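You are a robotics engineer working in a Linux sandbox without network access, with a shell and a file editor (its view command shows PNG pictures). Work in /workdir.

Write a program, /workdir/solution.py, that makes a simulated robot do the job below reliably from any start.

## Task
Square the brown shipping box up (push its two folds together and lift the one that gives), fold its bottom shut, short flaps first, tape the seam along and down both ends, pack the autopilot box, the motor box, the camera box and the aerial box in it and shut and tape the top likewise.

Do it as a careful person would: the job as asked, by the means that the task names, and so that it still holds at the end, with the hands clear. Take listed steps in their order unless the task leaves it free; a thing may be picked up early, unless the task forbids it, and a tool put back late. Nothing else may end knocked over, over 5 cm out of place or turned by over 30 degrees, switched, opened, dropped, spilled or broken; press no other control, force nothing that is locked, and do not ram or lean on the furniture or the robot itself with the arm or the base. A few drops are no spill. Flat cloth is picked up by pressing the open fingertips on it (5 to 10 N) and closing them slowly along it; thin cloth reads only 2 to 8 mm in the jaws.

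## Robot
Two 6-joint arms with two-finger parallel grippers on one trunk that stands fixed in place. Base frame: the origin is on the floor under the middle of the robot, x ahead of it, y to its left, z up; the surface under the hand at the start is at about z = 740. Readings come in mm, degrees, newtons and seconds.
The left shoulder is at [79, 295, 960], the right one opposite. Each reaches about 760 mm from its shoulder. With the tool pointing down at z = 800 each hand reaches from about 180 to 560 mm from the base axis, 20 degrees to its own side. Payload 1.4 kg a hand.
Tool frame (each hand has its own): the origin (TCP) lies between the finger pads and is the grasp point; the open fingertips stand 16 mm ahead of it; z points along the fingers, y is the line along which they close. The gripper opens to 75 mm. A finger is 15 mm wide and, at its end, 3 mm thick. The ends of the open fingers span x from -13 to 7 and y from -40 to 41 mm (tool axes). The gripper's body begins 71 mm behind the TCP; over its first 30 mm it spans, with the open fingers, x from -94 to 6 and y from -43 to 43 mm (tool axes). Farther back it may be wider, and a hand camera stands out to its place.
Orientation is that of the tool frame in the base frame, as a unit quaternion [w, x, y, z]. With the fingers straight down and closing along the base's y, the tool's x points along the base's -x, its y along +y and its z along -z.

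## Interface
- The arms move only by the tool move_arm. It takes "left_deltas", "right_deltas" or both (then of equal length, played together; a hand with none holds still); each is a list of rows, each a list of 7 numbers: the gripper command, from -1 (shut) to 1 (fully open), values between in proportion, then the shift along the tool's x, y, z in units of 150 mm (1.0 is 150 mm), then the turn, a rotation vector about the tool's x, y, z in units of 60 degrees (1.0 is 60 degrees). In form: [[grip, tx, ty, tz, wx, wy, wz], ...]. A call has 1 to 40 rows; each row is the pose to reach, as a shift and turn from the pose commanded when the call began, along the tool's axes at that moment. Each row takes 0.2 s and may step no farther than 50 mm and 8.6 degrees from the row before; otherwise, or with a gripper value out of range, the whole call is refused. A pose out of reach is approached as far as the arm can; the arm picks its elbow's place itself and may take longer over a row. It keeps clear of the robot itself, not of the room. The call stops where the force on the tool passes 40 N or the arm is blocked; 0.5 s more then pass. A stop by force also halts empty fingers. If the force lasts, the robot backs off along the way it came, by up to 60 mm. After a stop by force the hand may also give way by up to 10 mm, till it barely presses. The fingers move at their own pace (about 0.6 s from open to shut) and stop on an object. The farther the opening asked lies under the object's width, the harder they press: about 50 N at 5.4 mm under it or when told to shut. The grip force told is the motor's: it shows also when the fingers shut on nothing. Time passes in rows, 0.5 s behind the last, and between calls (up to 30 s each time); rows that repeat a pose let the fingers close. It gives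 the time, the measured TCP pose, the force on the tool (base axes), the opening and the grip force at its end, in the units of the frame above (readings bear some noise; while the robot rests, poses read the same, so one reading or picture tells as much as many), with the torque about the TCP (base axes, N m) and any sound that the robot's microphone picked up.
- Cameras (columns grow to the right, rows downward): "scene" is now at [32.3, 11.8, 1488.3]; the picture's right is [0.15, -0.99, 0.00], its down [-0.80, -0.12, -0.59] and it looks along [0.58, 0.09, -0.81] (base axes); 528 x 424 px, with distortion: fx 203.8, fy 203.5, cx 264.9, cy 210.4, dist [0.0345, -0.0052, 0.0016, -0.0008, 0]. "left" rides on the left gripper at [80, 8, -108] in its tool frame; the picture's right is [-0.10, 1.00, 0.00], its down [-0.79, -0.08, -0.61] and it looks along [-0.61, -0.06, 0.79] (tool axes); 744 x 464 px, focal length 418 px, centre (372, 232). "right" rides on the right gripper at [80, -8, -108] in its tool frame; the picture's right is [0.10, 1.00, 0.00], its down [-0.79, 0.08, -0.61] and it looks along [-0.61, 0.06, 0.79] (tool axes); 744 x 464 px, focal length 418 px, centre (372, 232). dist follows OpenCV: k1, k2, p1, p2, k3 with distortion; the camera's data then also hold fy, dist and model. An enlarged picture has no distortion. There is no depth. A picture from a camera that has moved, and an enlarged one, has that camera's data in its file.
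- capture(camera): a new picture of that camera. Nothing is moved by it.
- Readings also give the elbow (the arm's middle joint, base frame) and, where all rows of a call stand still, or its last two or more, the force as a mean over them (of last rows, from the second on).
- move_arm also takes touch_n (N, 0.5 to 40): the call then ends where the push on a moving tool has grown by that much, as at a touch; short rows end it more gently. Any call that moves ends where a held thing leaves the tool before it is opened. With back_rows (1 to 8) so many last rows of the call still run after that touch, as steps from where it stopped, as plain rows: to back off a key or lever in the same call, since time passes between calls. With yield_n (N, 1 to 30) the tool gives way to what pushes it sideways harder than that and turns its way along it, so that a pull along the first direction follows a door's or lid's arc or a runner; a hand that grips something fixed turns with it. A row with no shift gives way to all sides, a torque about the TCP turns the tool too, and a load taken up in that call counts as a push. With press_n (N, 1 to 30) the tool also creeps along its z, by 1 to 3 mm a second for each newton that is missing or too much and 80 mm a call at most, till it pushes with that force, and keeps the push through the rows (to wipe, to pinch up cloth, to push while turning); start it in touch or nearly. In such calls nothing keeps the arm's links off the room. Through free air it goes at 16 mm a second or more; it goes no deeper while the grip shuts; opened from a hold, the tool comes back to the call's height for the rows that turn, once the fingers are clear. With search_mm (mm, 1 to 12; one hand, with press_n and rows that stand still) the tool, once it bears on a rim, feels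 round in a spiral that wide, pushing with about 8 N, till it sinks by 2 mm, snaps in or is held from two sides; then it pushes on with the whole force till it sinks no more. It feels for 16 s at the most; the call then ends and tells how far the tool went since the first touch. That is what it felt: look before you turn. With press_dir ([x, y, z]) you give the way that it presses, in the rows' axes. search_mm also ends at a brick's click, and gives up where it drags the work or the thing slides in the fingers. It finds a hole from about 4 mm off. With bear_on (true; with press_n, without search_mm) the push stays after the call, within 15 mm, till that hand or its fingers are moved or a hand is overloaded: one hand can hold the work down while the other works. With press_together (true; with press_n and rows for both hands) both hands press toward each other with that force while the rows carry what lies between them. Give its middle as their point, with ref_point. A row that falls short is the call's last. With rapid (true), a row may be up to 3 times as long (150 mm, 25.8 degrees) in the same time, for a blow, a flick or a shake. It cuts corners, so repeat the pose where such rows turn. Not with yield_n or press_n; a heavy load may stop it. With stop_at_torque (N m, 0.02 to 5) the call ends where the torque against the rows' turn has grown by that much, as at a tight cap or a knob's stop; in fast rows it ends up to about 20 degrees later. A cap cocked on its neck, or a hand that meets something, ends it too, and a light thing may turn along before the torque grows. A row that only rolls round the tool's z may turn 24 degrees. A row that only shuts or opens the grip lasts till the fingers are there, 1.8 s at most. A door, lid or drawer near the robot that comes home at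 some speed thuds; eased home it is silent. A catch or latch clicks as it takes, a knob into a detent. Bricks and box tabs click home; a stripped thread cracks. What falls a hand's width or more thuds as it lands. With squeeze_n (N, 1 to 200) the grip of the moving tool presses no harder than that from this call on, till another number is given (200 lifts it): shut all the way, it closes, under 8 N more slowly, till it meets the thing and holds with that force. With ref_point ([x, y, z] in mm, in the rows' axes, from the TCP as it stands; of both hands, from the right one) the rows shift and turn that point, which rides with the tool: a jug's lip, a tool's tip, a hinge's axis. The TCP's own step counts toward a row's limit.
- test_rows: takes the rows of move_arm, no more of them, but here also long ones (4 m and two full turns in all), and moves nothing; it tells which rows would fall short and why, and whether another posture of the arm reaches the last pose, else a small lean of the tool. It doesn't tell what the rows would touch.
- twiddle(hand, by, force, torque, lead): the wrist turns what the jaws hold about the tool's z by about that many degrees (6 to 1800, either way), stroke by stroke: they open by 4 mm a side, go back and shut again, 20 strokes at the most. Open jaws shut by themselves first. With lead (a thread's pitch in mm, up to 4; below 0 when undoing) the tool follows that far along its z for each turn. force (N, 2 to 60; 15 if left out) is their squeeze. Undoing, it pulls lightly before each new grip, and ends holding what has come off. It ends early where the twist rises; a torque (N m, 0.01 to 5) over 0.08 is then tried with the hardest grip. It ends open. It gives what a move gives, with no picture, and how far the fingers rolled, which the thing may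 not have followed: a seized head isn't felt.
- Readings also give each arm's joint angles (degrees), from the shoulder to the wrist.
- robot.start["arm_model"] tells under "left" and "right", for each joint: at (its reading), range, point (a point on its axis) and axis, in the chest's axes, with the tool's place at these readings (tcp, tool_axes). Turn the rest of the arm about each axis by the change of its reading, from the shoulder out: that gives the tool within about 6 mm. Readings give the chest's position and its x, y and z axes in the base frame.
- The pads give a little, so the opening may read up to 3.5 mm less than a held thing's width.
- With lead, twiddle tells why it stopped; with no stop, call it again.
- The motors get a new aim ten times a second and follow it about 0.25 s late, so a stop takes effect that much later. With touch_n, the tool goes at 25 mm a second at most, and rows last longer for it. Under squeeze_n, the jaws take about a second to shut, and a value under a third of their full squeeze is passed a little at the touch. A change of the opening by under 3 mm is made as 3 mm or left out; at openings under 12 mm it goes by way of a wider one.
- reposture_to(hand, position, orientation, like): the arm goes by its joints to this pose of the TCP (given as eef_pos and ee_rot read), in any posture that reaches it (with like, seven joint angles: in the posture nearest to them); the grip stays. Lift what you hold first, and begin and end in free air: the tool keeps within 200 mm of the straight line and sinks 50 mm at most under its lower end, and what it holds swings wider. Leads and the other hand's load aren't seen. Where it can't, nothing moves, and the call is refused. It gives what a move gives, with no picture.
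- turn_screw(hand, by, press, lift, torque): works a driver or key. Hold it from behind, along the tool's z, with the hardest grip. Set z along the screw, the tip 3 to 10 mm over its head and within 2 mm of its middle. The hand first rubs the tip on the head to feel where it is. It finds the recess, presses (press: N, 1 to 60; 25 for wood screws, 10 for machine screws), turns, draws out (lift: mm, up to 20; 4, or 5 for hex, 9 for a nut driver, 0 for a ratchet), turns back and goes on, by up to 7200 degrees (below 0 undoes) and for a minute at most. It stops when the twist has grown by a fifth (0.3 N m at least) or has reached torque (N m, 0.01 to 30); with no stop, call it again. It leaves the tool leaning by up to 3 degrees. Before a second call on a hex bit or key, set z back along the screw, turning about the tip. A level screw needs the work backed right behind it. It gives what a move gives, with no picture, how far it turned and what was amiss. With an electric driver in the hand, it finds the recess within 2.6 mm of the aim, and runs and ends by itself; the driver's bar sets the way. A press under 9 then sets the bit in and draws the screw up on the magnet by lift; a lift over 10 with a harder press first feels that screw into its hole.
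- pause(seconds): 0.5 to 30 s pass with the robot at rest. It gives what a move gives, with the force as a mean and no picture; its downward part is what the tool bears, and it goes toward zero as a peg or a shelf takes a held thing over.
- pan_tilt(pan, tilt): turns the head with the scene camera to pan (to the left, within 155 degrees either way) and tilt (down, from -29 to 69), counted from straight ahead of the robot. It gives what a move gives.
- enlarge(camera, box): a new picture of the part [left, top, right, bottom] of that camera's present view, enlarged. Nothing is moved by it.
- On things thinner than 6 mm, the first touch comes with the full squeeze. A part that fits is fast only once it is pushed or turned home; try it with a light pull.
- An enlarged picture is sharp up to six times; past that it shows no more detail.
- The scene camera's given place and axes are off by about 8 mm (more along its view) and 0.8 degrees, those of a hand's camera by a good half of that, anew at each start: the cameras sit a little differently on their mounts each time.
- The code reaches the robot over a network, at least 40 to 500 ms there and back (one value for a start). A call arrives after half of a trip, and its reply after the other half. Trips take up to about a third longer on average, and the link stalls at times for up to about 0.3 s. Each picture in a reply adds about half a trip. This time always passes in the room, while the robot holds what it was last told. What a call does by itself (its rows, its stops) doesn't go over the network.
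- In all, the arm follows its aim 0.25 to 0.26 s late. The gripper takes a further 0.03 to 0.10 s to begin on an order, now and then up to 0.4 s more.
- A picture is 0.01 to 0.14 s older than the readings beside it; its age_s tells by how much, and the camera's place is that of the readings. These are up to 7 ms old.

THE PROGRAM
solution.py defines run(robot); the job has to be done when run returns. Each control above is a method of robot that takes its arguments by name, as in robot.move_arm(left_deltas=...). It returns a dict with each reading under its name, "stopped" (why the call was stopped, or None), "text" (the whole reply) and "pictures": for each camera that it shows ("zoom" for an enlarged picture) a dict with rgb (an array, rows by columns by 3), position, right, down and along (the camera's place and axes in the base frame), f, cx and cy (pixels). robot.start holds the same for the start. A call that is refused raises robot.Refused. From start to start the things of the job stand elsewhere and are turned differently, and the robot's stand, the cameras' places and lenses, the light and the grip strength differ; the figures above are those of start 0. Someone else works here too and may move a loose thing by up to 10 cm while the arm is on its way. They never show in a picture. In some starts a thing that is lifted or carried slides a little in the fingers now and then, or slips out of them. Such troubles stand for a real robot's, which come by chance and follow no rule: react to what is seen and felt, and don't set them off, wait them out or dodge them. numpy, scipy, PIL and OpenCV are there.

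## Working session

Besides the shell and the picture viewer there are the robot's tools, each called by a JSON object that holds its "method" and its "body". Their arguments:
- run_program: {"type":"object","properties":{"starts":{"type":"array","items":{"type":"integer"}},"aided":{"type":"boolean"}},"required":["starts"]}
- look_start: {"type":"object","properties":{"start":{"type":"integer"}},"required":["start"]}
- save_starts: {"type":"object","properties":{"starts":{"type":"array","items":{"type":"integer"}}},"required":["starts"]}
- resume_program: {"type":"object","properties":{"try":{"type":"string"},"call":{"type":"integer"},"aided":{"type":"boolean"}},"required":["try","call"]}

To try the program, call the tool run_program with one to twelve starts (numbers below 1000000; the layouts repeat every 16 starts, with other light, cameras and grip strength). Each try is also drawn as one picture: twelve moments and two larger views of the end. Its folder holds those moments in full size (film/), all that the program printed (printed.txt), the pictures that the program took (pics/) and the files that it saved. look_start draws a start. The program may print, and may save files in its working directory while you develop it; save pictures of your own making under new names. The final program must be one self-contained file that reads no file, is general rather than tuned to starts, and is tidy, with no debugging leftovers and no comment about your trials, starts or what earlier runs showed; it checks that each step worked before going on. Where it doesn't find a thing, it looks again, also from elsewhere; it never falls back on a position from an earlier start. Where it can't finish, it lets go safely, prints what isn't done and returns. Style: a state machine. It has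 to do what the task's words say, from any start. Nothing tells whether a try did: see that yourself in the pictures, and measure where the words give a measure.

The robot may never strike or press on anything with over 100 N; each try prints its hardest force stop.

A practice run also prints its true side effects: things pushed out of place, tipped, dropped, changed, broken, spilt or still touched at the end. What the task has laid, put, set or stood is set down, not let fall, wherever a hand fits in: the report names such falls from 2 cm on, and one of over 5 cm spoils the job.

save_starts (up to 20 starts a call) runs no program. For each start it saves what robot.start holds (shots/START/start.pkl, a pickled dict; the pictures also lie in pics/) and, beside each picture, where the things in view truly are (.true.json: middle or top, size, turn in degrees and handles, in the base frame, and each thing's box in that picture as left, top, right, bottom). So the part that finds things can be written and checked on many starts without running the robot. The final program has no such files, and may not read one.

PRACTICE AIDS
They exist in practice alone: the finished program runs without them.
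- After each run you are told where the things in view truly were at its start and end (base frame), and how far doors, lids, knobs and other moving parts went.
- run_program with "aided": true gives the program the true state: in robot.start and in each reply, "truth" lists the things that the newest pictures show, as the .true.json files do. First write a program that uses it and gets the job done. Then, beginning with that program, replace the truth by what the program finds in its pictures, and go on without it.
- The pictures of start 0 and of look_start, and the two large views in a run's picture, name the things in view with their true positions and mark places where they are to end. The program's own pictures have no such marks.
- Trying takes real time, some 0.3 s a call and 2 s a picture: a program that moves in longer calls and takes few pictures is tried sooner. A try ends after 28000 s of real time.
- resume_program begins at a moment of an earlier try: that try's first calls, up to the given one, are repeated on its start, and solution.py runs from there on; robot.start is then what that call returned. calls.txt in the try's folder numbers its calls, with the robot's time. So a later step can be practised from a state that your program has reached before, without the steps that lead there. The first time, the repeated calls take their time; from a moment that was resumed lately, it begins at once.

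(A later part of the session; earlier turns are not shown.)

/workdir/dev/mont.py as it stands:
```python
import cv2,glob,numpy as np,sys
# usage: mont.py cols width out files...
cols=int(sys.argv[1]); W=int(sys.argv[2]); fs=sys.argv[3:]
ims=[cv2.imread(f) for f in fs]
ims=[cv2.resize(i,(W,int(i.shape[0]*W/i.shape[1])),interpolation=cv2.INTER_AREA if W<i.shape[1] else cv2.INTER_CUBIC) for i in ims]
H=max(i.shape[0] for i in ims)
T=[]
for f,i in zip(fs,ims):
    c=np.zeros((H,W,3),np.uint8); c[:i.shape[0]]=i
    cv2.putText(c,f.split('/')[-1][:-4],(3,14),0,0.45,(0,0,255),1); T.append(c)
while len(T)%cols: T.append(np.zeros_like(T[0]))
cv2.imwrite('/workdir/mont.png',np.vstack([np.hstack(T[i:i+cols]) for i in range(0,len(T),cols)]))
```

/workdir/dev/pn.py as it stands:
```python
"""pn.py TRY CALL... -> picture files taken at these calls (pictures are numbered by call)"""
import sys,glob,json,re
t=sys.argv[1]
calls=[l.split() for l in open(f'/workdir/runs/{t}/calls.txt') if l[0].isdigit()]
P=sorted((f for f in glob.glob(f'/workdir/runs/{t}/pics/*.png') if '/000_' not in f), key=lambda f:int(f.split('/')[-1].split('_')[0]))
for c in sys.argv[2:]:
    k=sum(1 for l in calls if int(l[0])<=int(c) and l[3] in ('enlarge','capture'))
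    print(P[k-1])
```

View /workdir/mont.png

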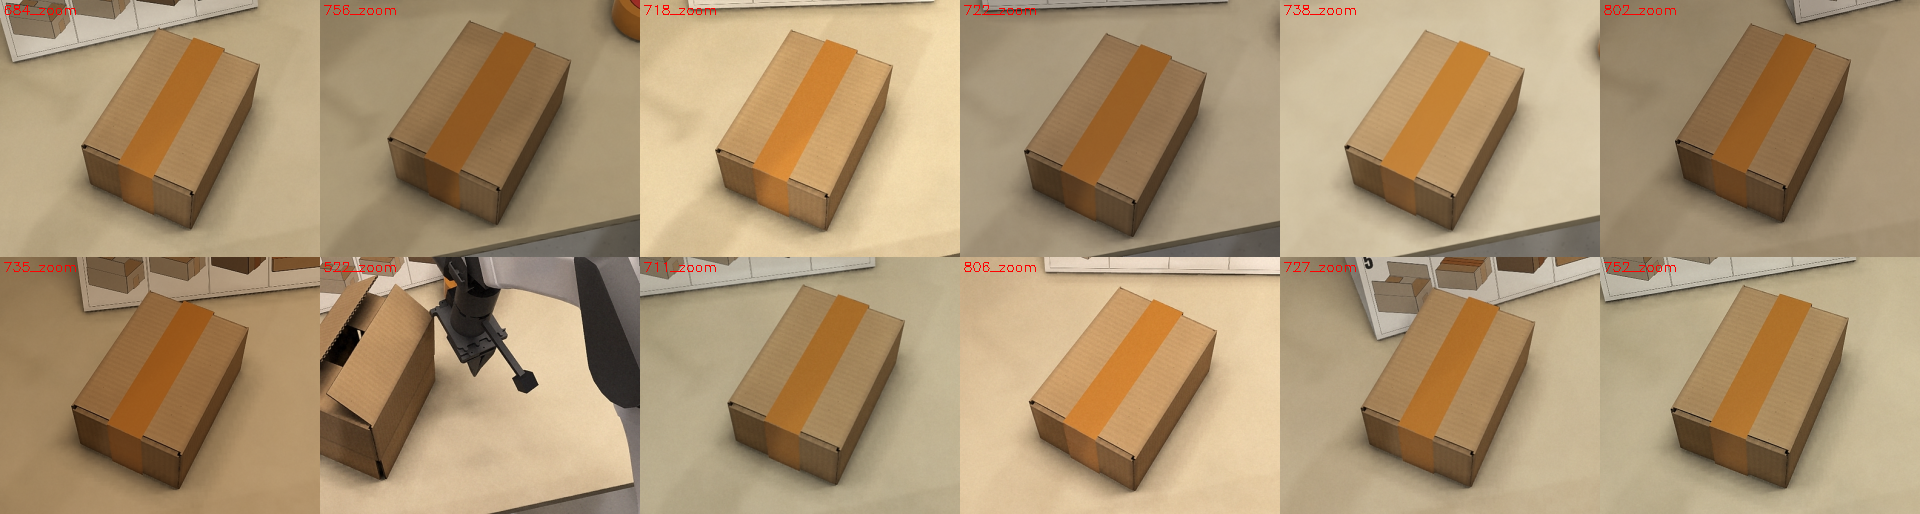

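```bash
cd /workdir; wc -l src/*.py; grep -n "^def \|^class \|    def " src/d_job.py src/c_job.py src/e_main.py | cut -c1-140
```

```text
   505 src/a_arm.py
   333 src/b_eye.py
   594 src/c_job.py
   641 src/d_job.py
    82 src/e_main.py
  2155 total
src/d_job.py:4:    def stand(self):
src/d_job.py:9:        def pinch(angle, pitch, grip=SHUT, lift=0.0):
src/d_job.py:15:        def entering(v, inward, heading, pitch, up=0.0):
src/d_job.py:42:    def check_stand(self):
src/d_job.py:47:    def turn(self):
src/d_job.py:54:        def tips(share, off, up=0.0):
src/d_job.py:65:    def turn_over(self):
src/d_job.py:71:        def pins(place, z, pitch, force=PINNING, wide=0.0):
src/d_job.py:94:    def check_over(self):
src/d_job.py:110:    def on_flap(self, place, side, angle, spot, tilt, grip, press=0.0):
src/d_job.py:116:    def slide(self, goal):
src/d_job.py:120:        def pinch(tilt, share, grip, out=0.0, up=0.0):
src/d_job.py:134:    def bring_home(self, loose=()):
src/d_job.py:142:    def spread(self):
src/d_job.py:148:        def push(angle, force=0.0, up=0.0):
src/d_job.py:163:    def swivel(self):
src/d_job.py:175:    def short_flaps(self):
src/d_job.py:181:        def push(angle, share=1.0, off=3.0, radius=59.0):
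src/d_job.py:210:    def long_flaps(self):
src/d_job.py:214:        def tilted(tilt, angle, grip, back=0.0, press=0.0):
src/d_job.py:241:    def hold(self):
src/d_job.py:248:        def press(z, opening, force):
src/d_job.py:265:    def gun_aim(place, jaws, grip):
src/d_job.py:268:    def grip_gun(self, down, squeeze):
src/d_job.py:281:    def take_gun(self, jaws):
src/d_job.py:289:    def leave_gun(self, place):
src/d_job.py:300:    def gun_leeway(self, jaws, *places):
src/d_job.py:303:    def carry_gun(self, goal):
src/d_job.py:312:    def right_gun(self):
src/d_job.py:318:        def raised(tilt, roll, up, grip=SHUT):
src/d_job.py:321:        def lowered(angle, tilt, up=0.0, grip=SHUT):
src/d_job.py:351:    def drag_gun(self, goal):
src/d_job.py:358:        def tip(tilt, share, z, press=0.0):
src/d_job.py:366:    def move_gun(self, goal):
src/d_job.py:373:    def gun_at(self, place, mm, deg):
src/d_job.py:377:    def ready_gun(self):
src/d_job.py:384:    def stow_gun(self):
src/d_job.py:395:    def roller_aim(self, spot, pitch, push=(0, 0, 0)):
src/d_job.py:402:    def pinning(self, against=0.0):
src/d_job.py:406:    def eased(self, h):
src/d_job.py:409:    def lateness(self, stretch):
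src/d_job.py:420:    def progress(self, stretch):
src/d_job.py:424:    def press_roller(self, stretch, along, *before, share=1.0):
src/d_job.py:431:    def set_roller(self, stretch, along):
src/d_job.py:438:    def land(self, stretch):
src/d_job.py:450:    def seek(self, stretch, along):
src/d_job.py:465:    def roll(self, stretch, rips):
src/d_job.py:482:    def tape(self):
src/d_job.py:499:    def tape_seam(self):
src/d_job.py:510:    def tape_end(self):
src/d_job.py:536:    def check_tape(self):
src/d_job.py:545:    def tape_seen(self):
src/d_job.py:555:    def fallen_in(self, item):
src/d_job.py:566:    def uncover(self, item):
src/d_job.py:568:        def free(place):
src/d_job.py:577:    def pack(self):
src/d_job.py:600:    def insert(self, item, grasp):
src/d_job.py:607:        def over(share, up):
src/d_job.py:637:    def finish(self):
src/c_job.py:33:def crease(angle):
src/c_job.py:38:class Stretch:
src/c_job.py:41:    def __init__(self, start, ahead, inward, length, pitches, force=ROLLING, beside=(-8, 8, -16, 16, -24, 24)):
src/c_job.py:45:    def spot(self, along, off=0.0):
src/c_job.py:56:class Grasp:
src/c_job.py:59:    def __init__(self, item, turn, tilt, side=0.0, along=0.0):
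src/c_job.py:65:    def aim(self, place, grip):
src/c_job.py:68:    def above(self, place, grip):
src/c_job.py:71:    def toppling(self, item, side):
src/c_job.py:79:    def holds(self, hand):
src/c_job.py:82:    def bulk(self, item):
src/c_job.py:88:class Job:
src/c_job.py:91:    def __init__(self, robot):
src/c_job.py:106:    def blocks(self, *but):
src/c_job.py:110:    def travel(self, aims, *but):
src/c_job.py:114:    def choose(options, moves):
src/c_job.py:118:    def withdraw(self, hands, postures):
src/c_job.py:123:    def stand_aside(self, *hands):
src/c_job.py:126:    def park(self, *hands):
src/c_job.py:129:    def look_for(self, thing, points, margin):
src/c_job.py:138:    def glance(self, thing, loose=(), lead=-1.0, least=SURE):
src/c_job.py:152:    def seeds(thing, view):
src/c_job.py:159:    def note(thing, place, form):
src/c_job.py:169:    def search(self, thing, view, loose=()):
src/c_job.py:179:    def peer(self, item):
src/c_job.py:192:    def locate(self, thing, loose=()):
src/c_job.py:201:    def find_box(self, loose=()):
src/c_job.py:205:    def recognise(self, *outlines):
src/c_job.py:219:    def approach(self, thing, aims):
src/c_job.py:227:    def sight(self, item):
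src/c_job.py:235:    def sight_held(self, item, grasp):
src/c_job.py:245:    def on_table(self, place, length, width):
src/c_job.py:253:    def calibrate(self):
src/c_job.py:269:    def survey(self):
src/c_job.py:290:    def tell_ends(self):
src/c_job.py:294:        def darkness(place):
src/c_job.py:302:    def lane(self):
src/c_job.py:308:    def packing_block(self):
src/c_job.py:311:    def fits(self, grasp, place, blocks):
src/c_job.py:318:    def grasps(self, item, place, blocks):
src/c_job.py:325:    def packing_grasp(self, item, place, blocks):
src/c_job.py:330:    def spots(self, item, keep_off, others, final):
src/c_job.py:332:        def awkwardness(place):
src/c_job.py:350:    def carrying(self, item, keep_off, others, final):
src/c_job.py:363:    def carry(self, item, grasp, laying, place):
src/c_job.py:368:    def shift(self, item, keep_off, final=False):
src/c_job.py:375:    def make_room(self, item, keep_off, final=False):
src/c_job.py:387:    def fetch(self, item):
src/c_job.py:391:        def tip(place, share, z, press=0.0, pull=0.0):
src/c_job.py:415:    def pick(self, item, grasp):
src/c_job.py:432:    def put(self, item, grasp, place):
src/c_job.py:443:    def clear(self):
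src/c_job.py:462:    def drag(self):
src/c_job.py:476:        def tips(share, height, press=0.0, pull=0.0):
src/c_job.py:491:    def drag_holds(self, start, end, alone=False):
src/c_job.py:493:        def holds(h, spots):
src/c_job.py:508:    def raising(self, place, shear, force, across_box=0.0):
src/c_job.py:518:    def square(self):
src/c_job.py:525:        def tip(h, u, z, push=(0, 0, 0)):
src/c_job.py:528:        def squeeze(force, z):
src/c_job.py:532:        def arc(shear, force):
src/c_job.py:560:    def check_square(self):
src/c_job.py:568:    def overbend(self):
src/c_job.py:574:        def pin(v, z, force=0.0):
src/c_job.py:577:        def push(angle, force, step):
src/e_main.py:4:    def relax(self):
src/e_main.py:12:    def draw_back(self, h, *ways):
src/e_main.py:19:    def let_go(self):
src/e_main.py:43:    def run(self, state='calibrate'):
src/e_main.py:59:    def give_up(self, state):
src/e_main.py:81:def run(robot):
```

```bash
cd /workdir; d=runs/116_start563; python3 dev/mont.py 5 384 $d/pics/{276,279,290,292}_zoom.png $d/film/07_531s.png $d/pics/{344,346,347,349,351,360,362,386,388}_zoom.png $d/film/08_699s.png $d/pics/{395,397,401,404,405}_zoom.png; python3 dev/pn.py 116_start563 299 301 302 304 306 314 316 339 341
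```

```text
/workdir/runs/116_start563/pics/344_zoom.png
/workdir/runs/116_start563/pics/346_zoom.png
/workdir/runs/116_start563/pics/347_zoom.png
/workdir/runs/116_start563/pics/349_zoom.png
/workdir/runs/116_start563/pics/351_zoom.png
/workdir/runs/116_start563/pics/360_zoom.png
/workdir/runs/116_start563/pics/362_zoom.png
/workdir/runs/116_start563/pics/386_zoom.png
/workdir/runs/116_start563/pics/388_zoom.png
```

View /workdir/mont.png

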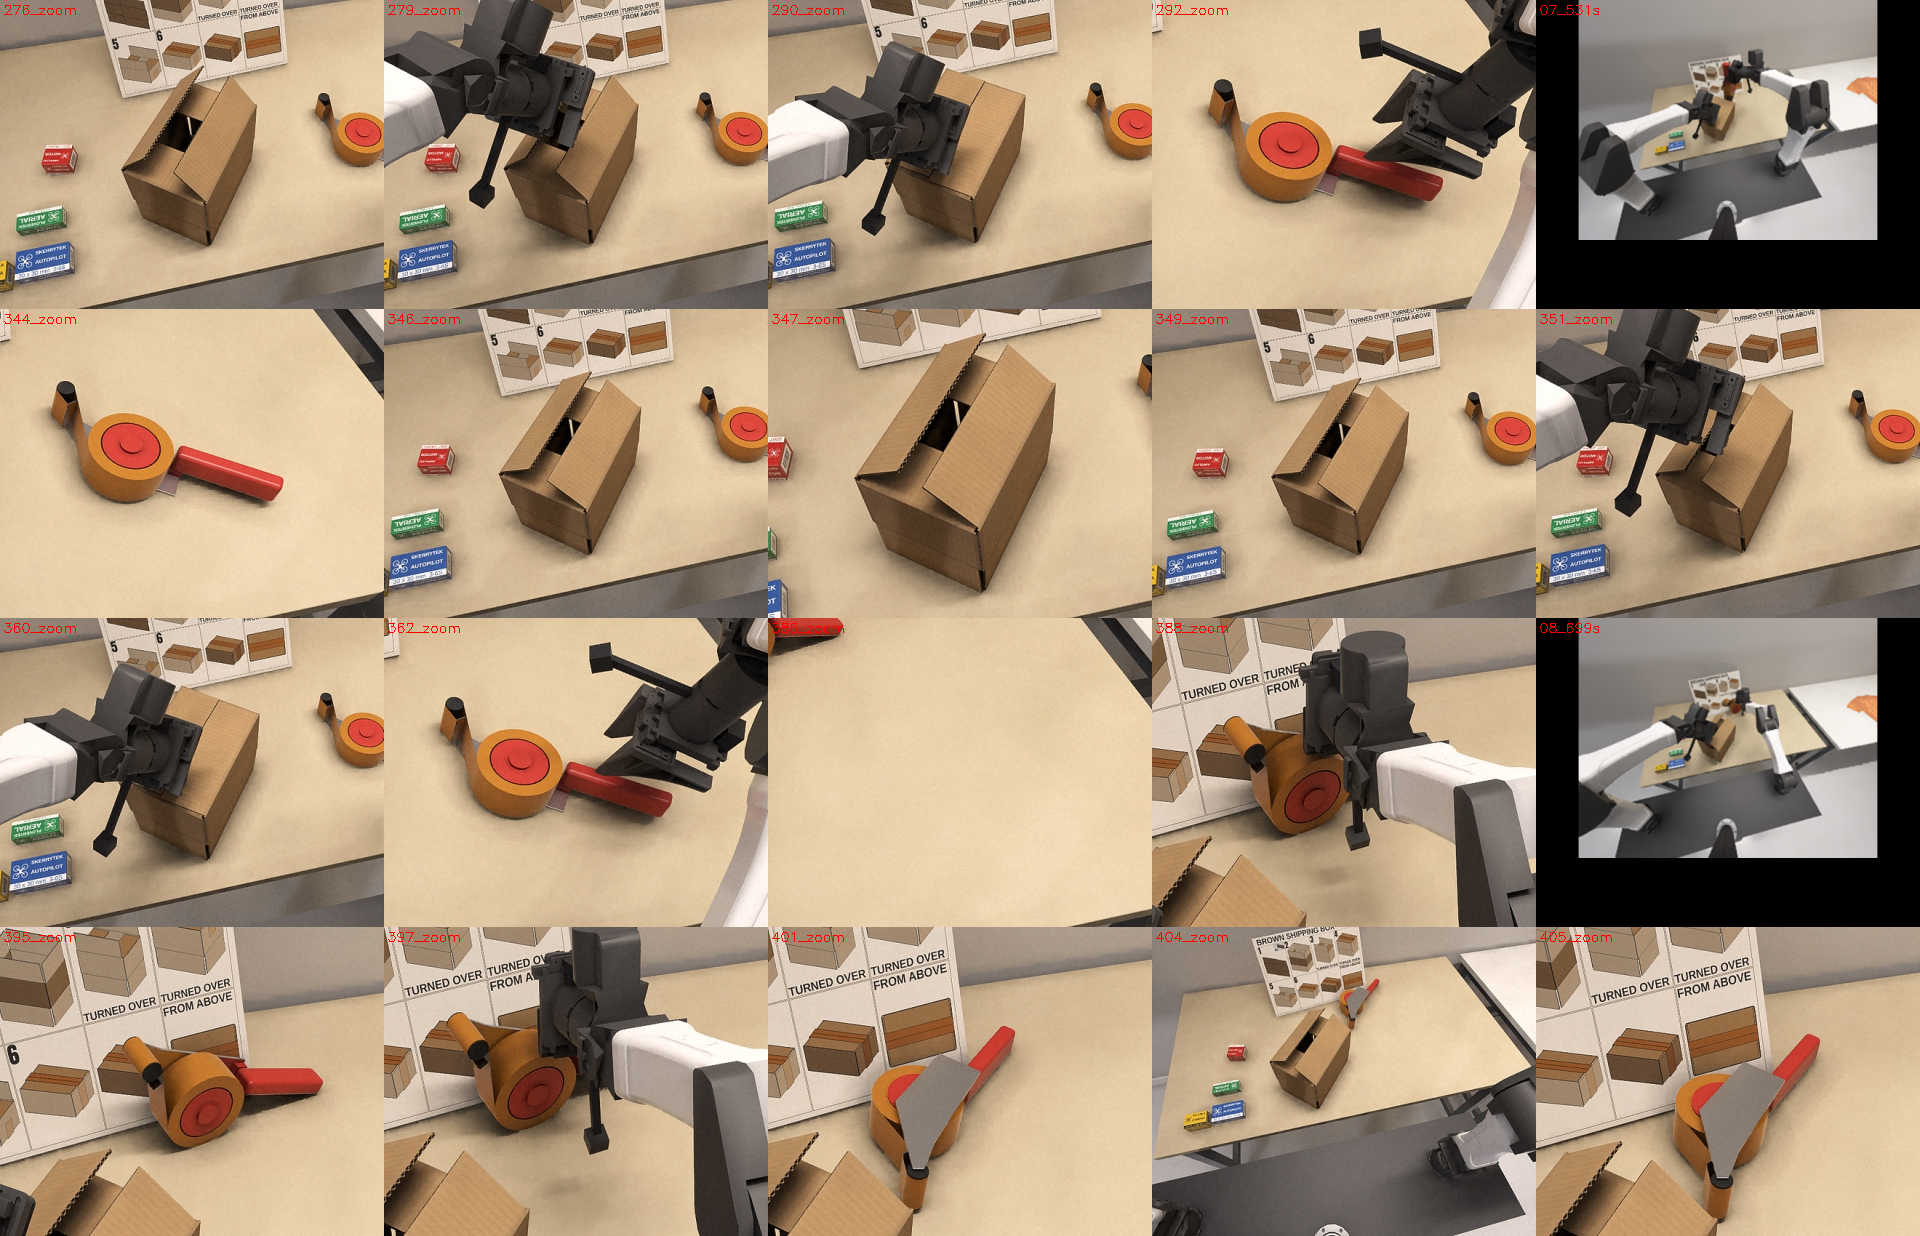

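```bash
cd /workdir; sed -n '238,553p' src/d_job.py; cat src/e_main.py
```

```text
            self.box.reform(index, 42.0)
        return 'hold'

    def hold(self):
        """Presses both long flaps shut under the spread fingers of the left hand."""
        h, rig, place, rim = self.left, self.rig, self.find_box(), self.box.form[0]
        if self.box.form[2] > 80 and self.tape_seen() < 0.25:
            self.box.form = (rim, 90.0, 50.0, 50.0)
            place = self.find_box()

        def press(z, opening, force):
            return {h: point_aim(place.at(-56, 0, rim + 1.5 + z), lean(place.yaw, 40), gap(opening), -UP * force)}

        self.approach(self.box, press(90, 75, 0))
        rig.do(press(55, 75, 0))
        rig.settle(h)
        rig.do(Leg(press(38, 75, 5), step=10), Leg(press(24, 58, 12), step=7), Leg(press(3, 46, 18), step=7),
               Leg(press(3, 46, 18), rows=3))
        if abs(h.error()[2]) > 14:
            raise Trouble('the long flaps do not shut')
        self.box.form = (rim, 90.0, 90.0, 90.0)
        self.glance(self.box)
        return 'tape'

    # ------------------------------------------------------------ the tape gun

    @staticmethod
    def gun_aim(place, jaws, grip):
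        return Aim(place.at(*HANDLE + UP * GUN_MIDDLE), place.R @ jaws, grip)

    def grip_gun(self, down, squeeze):
        h, rig = self.right, self.rig
        self.approach(self.gun, {h: down.back(60)})
        self.gun.doubt = self.gun.forms
        rig.settle(h)
        rig.do(Leg({h: down}, step=18))
        rig.settle(h, tries=2)
        if h.error()[2] < 9:
            rig.do(Leg({h: Aim(grip=SHUT)}, rows=4 if squeeze == FIRM else 7), squeeze_n=squeeze)
        if not 16 < h.width < 28:
            rig.do(Leg({h: Aim(grip=gap(60))}, rows=3), {h: down.back(60)})
            raise Trouble('the tape gun was missed')

    def take_gun(self, jaws):
        h, down = self.right, self.gun_aim(self.gun.place, jaws, gap(60))
        self.grip_gun(down, FIRM)
        parts = vec([*ROLL, 50], [*ROLLER, 20], [105, -30, 0, 30], [-140, -17, 0, 20], [-95, -17, 0, 20])
        h.bear(5.5, vec(55, 17, 0) @ jaws, np.c_[(parts[:, :3] - HANDLE) @ jaws, parts[:, 3]])
        self.held, self.gun_jaws = self.gun, jaws
        self.rig.do(Leg({h: down.shifted(UP * 40, SHUT)}, rows=3))

    def leave_gun(self, place):
        h, rig = self.right, self.rig
        down = self.gun_aim(place, self.gun_jaws, SHUT)
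        self.travel({h: down.shifted(UP * 40)})
        rig.settle(h, tries=1)
        rig.do(Leg({h: down}, step=8))
        h.bear()
        self.gun.place, self.held = place, None
        rig.do(Leg({h: down}, rows=2), Leg({h: Aim(grip=gap(60))}, rows=3), {h: down.back(70, gap(60))})
        self.stand_aside(h)

    def gun_leeway(self, jaws, *places):
        return self.right.leeway(*(self.gun_aim(place, jaws, SHUT).shifted(UP * z) for place in places for z in (0, 46)))

    def carry_gun(self, goal):
        """Carries the gun to a place. Tells whether it lay within the hand's grasp."""
        jaws = max(CARRYING, key=lambda jaws: min(self.gun_leeway(jaws, self.gun.place, goal), 8))
        if self.gun_leeway(jaws, self.gun.place, goal) < -3:
            return False
        self.take_gun(jaws)
        self.leave_gun(goal)
        return True

    def right_gun(self):
        """Lifts the overturned gun by its handle's end till it hangs in the loose jaws, swings it past plumb, and lays it down.

        Tells whether it lay within the hand's grasp."""
        h, rig, place, side, length = self.right, self.rig, self.gun.place, self.gun.form[0], 272.0

        def raised(tilt, roll, up, grip=SHUT):
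            return Aim(place.at(-120 + up / 4, -17 * side, 24 + up), lean(place.yaw, tilt) @ rz(roll), grip)

        def lowered(angle, tilt, up=0.0, grip=SHUT):
            turn = GUN_RIGHTED.R @ rx(-14 * sin(angle))
            end = turn @ (-length * cos(angle), 0, length * sin(angle) + 28 * cos(angle) + up)
            return Aim(GUN_RIGHTED.at(length - 120, 0, 0) + end, turn @ lean(0, tilt) @ rz(roll + 180), grip)

        tilt, roll = self.choose(product((0, 12, 24, 36), (0, 180)), lambda jaws: [{h: raised(*jaws, up)} for up in (0, 110)])
        if h.leeway(raised(tilt, roll, 0), raised(tilt, roll, 110)) < 0:
            return False
        self.grip_gun(raised(tilt, roll, 0, gap(60)), GENTLE)
        hanging = lowered(76, -12, 38)
        try:
            h.bear(2.7)
            rig.do(Leg({h: raised(tilt, roll, 110)}, step=20))
            h.bear(5.5)
            rig.do(Leg({h: h.posed(np.r_[h.joints(hanging.p, hanging.R)[:5], np.clip(h.q[5], -90, 90)])}, step=20, swing=True),
                   Leg({h: hanging}, swing=True))
            snap('hang')
            rig.do(Leg({h: lowered(76, 22, 38)}, rows=8))
            snap('swung')
            h.bear(2.7)
            rig.do(*(Leg({h: lowered(angle, 22 * sin(angle))}, step=20) for angle in (72, 60, 45)))
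            snap('half')
            rig.do(*(Leg({h: lowered(angle, 22 * sin(angle))}, step=20) for angle in (30, 18, 8)), Leg({h: lowered(0, 0)}, step=8))
            snap('laid')
        finally:
            h.bear()
        self.gun.place, self.gun.form = GUN_RIGHTED, (-side,)
        rig.do(Leg({h: lowered(0, 0)}, rows=2), Leg({h: Aim(grip=gap(60))}, rows=3), {h: lowered(0, 0, 70, gap(60))}, squeeze_n=FIRM)
        return True

    def drag_gun(self, goal):
        """Drags the gun toward a place under a fingertip on its roll: at the middle to shift it, at the front to turn it."""
        h, place = self.right, self.gun.place
        u = max((4, 72), key=lambda u: np.linalg.norm(goal.at(u, 0, 0) - place.at(u, 0, 0)) - u / 4)
        way = goal.at(u, 0, 0) - place.at(u, 0, 0)
        way = unit(way) * min(np.linalg.norm(way) + 22, 130)

        def tip(tilt, share, z, press=0.0):
            point = place.at(u, 0, 2 * GUN_MIDDLE + z) + way * share
            return {h: point_aim(point, lean(h.azimuth(point), tilt), SHUT, press * (0.55 * unit(way) - UP))}

        tip = partial(tip, self.choose(range(10, 65, 6), lambda tilt: [tip(tilt, s, z) for s in (0, 1) for z in (0, 40)]))
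        self.approach(self.gun, tip(0, 40))
        self.rig.do(tip(0, 16), Leg(tip(0, -6, 2), step=3), Leg(tip(1, -6, 9), step=10), Leg(tip(1, -6), rows=2), tip(1, 40))

    def move_gun(self, goal):
        if self.gun.tipped():
            if not self.right_gun():
                self.drag_gun(GUN_RIGHTED)
        elif not self.carry_gun(goal):
            self.drag_gun(goal)

    def gun_at(self, place, mm, deg):
        self.park(self.right)
        return self.locate(self.gun).near(place, mm, deg) and not self.gun.tipped()

    def ready_gun(self):
        """Lays the gun so that it can be taken for taping."""
        if self.gun_at(GUN_REST, 40, 14):
            return 'swivel'
        self.move_gun(GUN_REST)
        return 'ready_gun'

    def stow_gun(self):
        """Lays the gun back where it lay: at the edge of the reach, a little nearer and more in line with the arm."""
        home, out = self.gun_home, self.right.azimuth(self.gun_home.p)
        if self.gun_at(home, 32, 21):
            return 'finish'
        goals = [Place(*(home.p - rz(out) @ (k, 0, 0))[:2], home.yaw + np.clip(wrap(out - home.yaw), -k, k)) for k in (0, 5, 10, 14)]
        self.move_gun(max(goals, key=lambda goal: min(-1, max(self.gun_leeway(jaws, goal) for jaws in CARRYING))))
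        return 'stow_gun'

    # ------------------------------------------------------------ taping

    def roller_aim(self, spot, pitch, push=(0, 0, 0)):
        """The gun's roller at a spot, counted from the middle of the box's top, the gun pitched down by an angle."""
        place = self.box.place
        point = place.at(*spot + vec(0, self.drift + self.steer, self.box.form[0] + 1.5))
        aim = point_aim(point, place.R @ ry(pitch) @ rx(90) @ HUNG, SHUT, place.R @ push, self.roller)
        return {self.right: aim, **self.pinning(push[0])}

    def pinning(self, against=0.0):
        """The aim of the left fingertip, if it pins the box against a push of the roller."""
        return {self.left: self.pin.shifted(0, push=self.box.place.R @ (-0.5 * against, 0, -7 - 0.8 * against))} if self.pin else {}

    def eased(self, h):
        return Leg({**self.pinning(), h: h.aim.shifted(0)}, rows=2)

    def lateness(self, stretch):
        """How much later than thought the roller meets the box: the gun sits otherwise in the hand, or the box has slid."""
        h, R = self.right, self.box.place.R
        late = h.error() @ R @ stretch.inward
        if late > 14 and self.pin and self.rips:
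            self.drift, self.force = self.drift + h.error() @ R[:, 1], self.force - 1.5
        self.roller, self.yielded = self.roller - h.R.T @ R @ stretch.inward * late, self.yielded + late
        if abs(self.yielded) > 48:
            raise Trouble('the roller does not find the box')
        return late

    def progress(self, stretch):
        spot = self.box.place.local(self.right.point(self.roller)) - UP * (self.box.form[0] + 1.5)
        return (spot - stretch.start) @ stretch.ahead

    def press_roller(self, stretch, along, *before, share=1.0):
        """Presses the roller on a spot of a stretch, and tells whether the tape was heard to take."""
        if not self.rig.go(*before, self.roller_aim(*stretch.spot(along), share * self.force * stretch.inward)):
            raise Trouble('the tape gun is held up')
        self.rolled = along
        return 'rip' in self.rig.heard

    def set_roller(self, stretch, along):
        """Lifts the roller and presses it on again."""
        h, self.steer = self.right, 0.0
        lifted = h.aim.shifted(-14 * self.box.place.R @ stretch.inward)
        return self.press_roller(stretch, along, self.eased(h), {h: lifted}, Leg(self.roller_aim(*stretch.spot(along, 14)), rows=2),
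                                 Leg(self.roller_aim(*stretch.spot(along)), step=8))

    def land(self, stretch):
        """Sets the roller on the start of a stretch, feeling where the box is while the push grows."""
        self.stretch, self.force = stretch, stretch.force
        self.rips, self.ripped_at, self.steer, self.yielded = 0, -2.0, 0.0, 0.0
        self.rig.do(self.eased(self.right), self.roller_aim(*stretch.spot(0, 22)))
        self.rig.settle(self.right, tries=2)
        for k, share in enumerate((0.36, 0.66, 1, 1, 1)):
            touch = [] if k else [Leg(self.roller_aim(*stretch.spot(0)), step=8)]
            self.rips += self.press_roller(stretch, 0, *touch, share=share)
            if abs(self.lateness(stretch)) < 4 and share == 1:
                return

    def seek(self, stretch, along):
        """Sets the roller down beside its line till the tape takes, and then nearer to the middle of the tape's bed."""
        first = self.drift
        for k, drift in enumerate((0,) * bool(self.rips) + stretch.beside):
            self.drift, self.force = first + drift, min(self.force + 1, ROLLING)
            spot = min(along + k, stretch.length - 3) if self.rips else k % 3
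            if self.set_roller(stretch, spot):
                self.drift += 11 * np.sign(drift)
                self.rips, self.ripped_at = self.rips + 1 + (drift and self.set_roller(stretch, spot)), spot - 2
                return
            if self.right.error() @ self.box.place.R @ stretch.inward > 14:
                break
        self.drift = first
        raise Trouble('the tape does not take')

    def roll(self, stretch, rips):
        """Rolls on along a stretch till so many rips of the unwinding tape have been heard on it, or its last one."""
        while self.rips < rips and self.ripped_at < stretch.length - RIP:
            due = min(self.ripped_at + RIP + 8, stretch.length + 5)
            if not self.rips or self.progress(stretch) > due:
                self.seek(stretch, due - 2 if self.rips else 0)
            elif self.rolled > self.progress(stretch) + 38:
                raise Trouble('the roller is stuck')
            else:
                if self.press_roller(stretch, self.rolled + 5):
                    self.rips, self.ripped_at = self.rips + 1, self.progress(stretch)
                error = self.right.error() @ self.box.place.R
                if error @ stretch.inward > 12 and stretch is SEAM:
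                    return
                self.steer = np.clip(self.steer - 0.3 * (self.steer + error[1]), -12, 12)
                self.lateness(stretch)

    def tape(self):
        """Takes the gun, feels with it for the top of the box, and tapes up the far wall."""
        self.take_gun(TAKEN)
        self.roller, self.drift = (ROLLER - HANDLE) @ HUNG, -5.0
        self.travel(self.roller_aim(*BRINK.spot(0, 45)))
        self.land(BRINK)
        self.rig.do(self.eased(self.right), self.roller_aim(*BRINK.spot(0, 26)), self.roller_aim((152, 0, 30), 85))
        self.rig.snaps = 0
        self.land(FAR_WALL)
        self.drift += 7 * bool(self.rips)
        self.roll(FAR_WALL, 3)
        if self.rips < 3 or self.rig.snaps:
            raise Trouble('the tape does not reach down the far wall')
        self.roller = self.roller + GIVE * self.right.R.T @ self.box.place.R @ FAR_WALL.inward
        self.rig.do(self.eased(self.right), self.roller_aim((138, 0, -4), 85), self.roller_aim((132, 0, 34), 85))
        return 'tape_seam'

    def tape_seam(self):
        """Tapes along the seam; the left hand lets go once the tape holds the flaps."""
        left, place = self.left, self.box.place
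        self.land(SEAM)
        self.roll(SEAM, 5)
        self.rig.do(self.eased(left), {left: left.aim.shifted(place.R @ (-45, 25, 25))},
                    {left: left.aim.shifted(place.R @ (-125, 135, 75), SHUT)})
        self.stand_aside(left)
        self.roll(SEAM, 12)
        return 'tape_end'

    def tape_end(self):
        """Pins the box, tapes down the near wall, and tips the gun till its blade cuts the tape."""
        left, right, rig, place = self.left, self.right, self.rig, self.box.place
        pin = point_aim(place.at(-30, 38, self.box.form[0] + 1.5), lean(place.yaw - 68, 55) @ rz(-45))
        self.steer = 0.0
        rig.do(self.eased(right), {right: right.aim.shifted(place.R @ (-10, 0, 16))}, self.roller_aim((-146, -12, 26), 32),
               self.roller_aim(*NEAR_WALL.spot(0, 22)))
        self.travel({left: pin.shifted(UP * 30)})
        rig.settle(left, tries=1)
        self.pin = pin
        rig.go(Leg({left: pin}, step=10), self.pinning())
        self.land(NEAR_WALL)
        self.roll(NEAR_WALL, 3)
        snap('near')
        self.whole, spot = not rig.snaps, NEAR_WALL.spot(self.progress(NEAR_WALL) + 3)[0]
        for pitch in (45, 52, 58):
            if not rig.snaps:
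                rig.do(self.roller_aim(spot, pitch, (4, 0, 0)))
        rig.do(self.eased(right), self.roller_aim(spot + (-32, 0, 5), 42))
        self.pin = None
        rig.do(Leg({left: pin}, rows=3), {left: pin.shifted(UP * 30)})
        self.stand_aside(left)
        rig.do(self.roller_aim((-152, 0, 45), 50))
        self.stretch = None
        return 'check_tape'

    def check_tape(self):
        """Puts the gun down. The tape must show all along the seam, and not have snapped before it was cut."""
        if self.held:
            self.leave_gun(GUN_REST)
        self.find_box()
        if not self.whole or self.tape_seen() < 0.95:
            return 'ready_gun'
        return 'turn' if self.end == 'bottom' else 'stow_gun'

    def tape_seen(self):
        """The share of the seam that shows the tape's colour."""
        view = self.look_for(self.box, self.box.solids()[0], 40)
        spots = grid(range(-100, 101, 4), range(-10, 11, 4), self.box.form[0] + CARD)
        shares = view.sample(view.any('orange'), self.box.place.all(spots)).mean(axis=1)
        log('   taped', ''.join(str(int(s * 9)) for s in shares))
        return np.mean(shares > 0.4)

    # ------------------------------------------------------------ packing

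    # ------------------------------------------------------------ running

    def relax(self):
        """Has both hands stop pushing, and stay where they are."""
        for h in self.hands:
            h.aim, h.bias = Aim(h.p, h.R, h.aim.grip), np.zeros(6)
        self.rig.go(Leg({h: h.aim for h in self.hands}, rows=3))
        for h in self.hands:
            self.rig.resync(h)

    def draw_back(self, h, *ways):
        """Shifts a hand by the first of these ways that it can go."""
        for way in ways:
            if h.leeway(h.aim.shifted(way / 2), h.aim.shifted(way)) > min(h.leeway(h.aim), 0.0):
                self.rig.go(Leg({h: h.aim.shifted(way)}, step=20))
                return

    def let_go(self):
        """Frees both hands gently, draws them back, and puts down what they hold."""
        self.pin = None
        self.relax()
        holder = self.held and (self.right if self.held is self.gun else self.left)
        if holder and holder.width < 12:
            holder.bear()
            holder = self.held = None
        for h in self.hands:
            if h is holder:
                out = -30 * self.box.place.R @ self.stretch.inward if self.stretch else UP * 30
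                self.draw_back(h, out, UP * 20)
            elif h.point()[2] < TABLE + 290 and h.point()[0] > 190:
                if h.width > 1.0 and h.aim.grip == SHUT:
                    self.rig.go(Leg({h: Aim(grip=gap(h.width + 22))}, rows=3), squeeze_n=FIRM)
                back = -50 * h.aim.R[:, 2]
                self.draw_back(h, back + UP * 15, back, UP * 50, back / 2)
        self.stretch = None
        if self.held is self.gun:
            self.stand_aside(self.left)
            self.leave_gun(self.gun.place)
        elif self.held:
            self.put(self.held, self.grasp, self.held.place)

    def run(self, state='calibrate'):
        visits, troubles, free = Counter(), 0, True
        while state and troubles < MOST_TROUBLES and visits[state, self.end] < MOST_VISITS:
            visits[state, self.end] += 1
            try:
                if not free:
                    self.let_go()
                    free = True
                state = getattr(self, state)()
            except (Trouble, self.rig.robot.Refused) as trouble:
                print('%s: %s' % (state, trouble))
                state = AFTER_TROUBLE.get(state, state) if free else state
                free, troubles = False, troubles + 1
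        if state:
            self.give_up(state)

    def give_up(self, state):
        steps = [step for step, (end, states) in enumerate(STEPS.values()) if state in states and end in (None, self.end)]
        print('not done: ' + ', '.join(list(STEPS)[min(steps, default=0):]))
        try:
            self.let_go()
            self.park()
        except (Trouble, self.rig.robot.Refused) as trouble:
            print('the hands are not clear: %s' % trouble)


MOST_TROUBLES, MOST_VISITS = 20, 24
AFTER_TROUBLE = {'square': 'check_square', 'overbend': 'check_square', 'stand': 'check_stand', 'long_flaps': 'swivel',
                 'hold': 'swivel', 'tape': 'ready_gun', 'tape_seam': 'ready_gun', 'tape_end': 'ready_gun',
                 'turn_over': 'check_over'}
SHUTTING = 'short_flaps', 'spread', 'ready_gun', 'swivel', 'long_flaps'
TAPING = 'hold', 'tape', 'tape_seam', 'tape_end', 'check_tape'
STEPS = {'square the box up': (None, ()), 'shut its bottom': ('bottom', ('stand', 'check_stand') + SHUTTING),
         'tape its bottom': ('bottom', TAPING), 'pack the small boxes': (None, ('turn', 'turn_over', 'check_over', 'spread', 'pack')),
         'shut its top': ('top', SHUTTING), 'tape its top': ('top', TAPING),
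         'put the tape gun back': (None, ('stow_gun', 'finish'))}


def run(robot):
    Job(robot).run()
```

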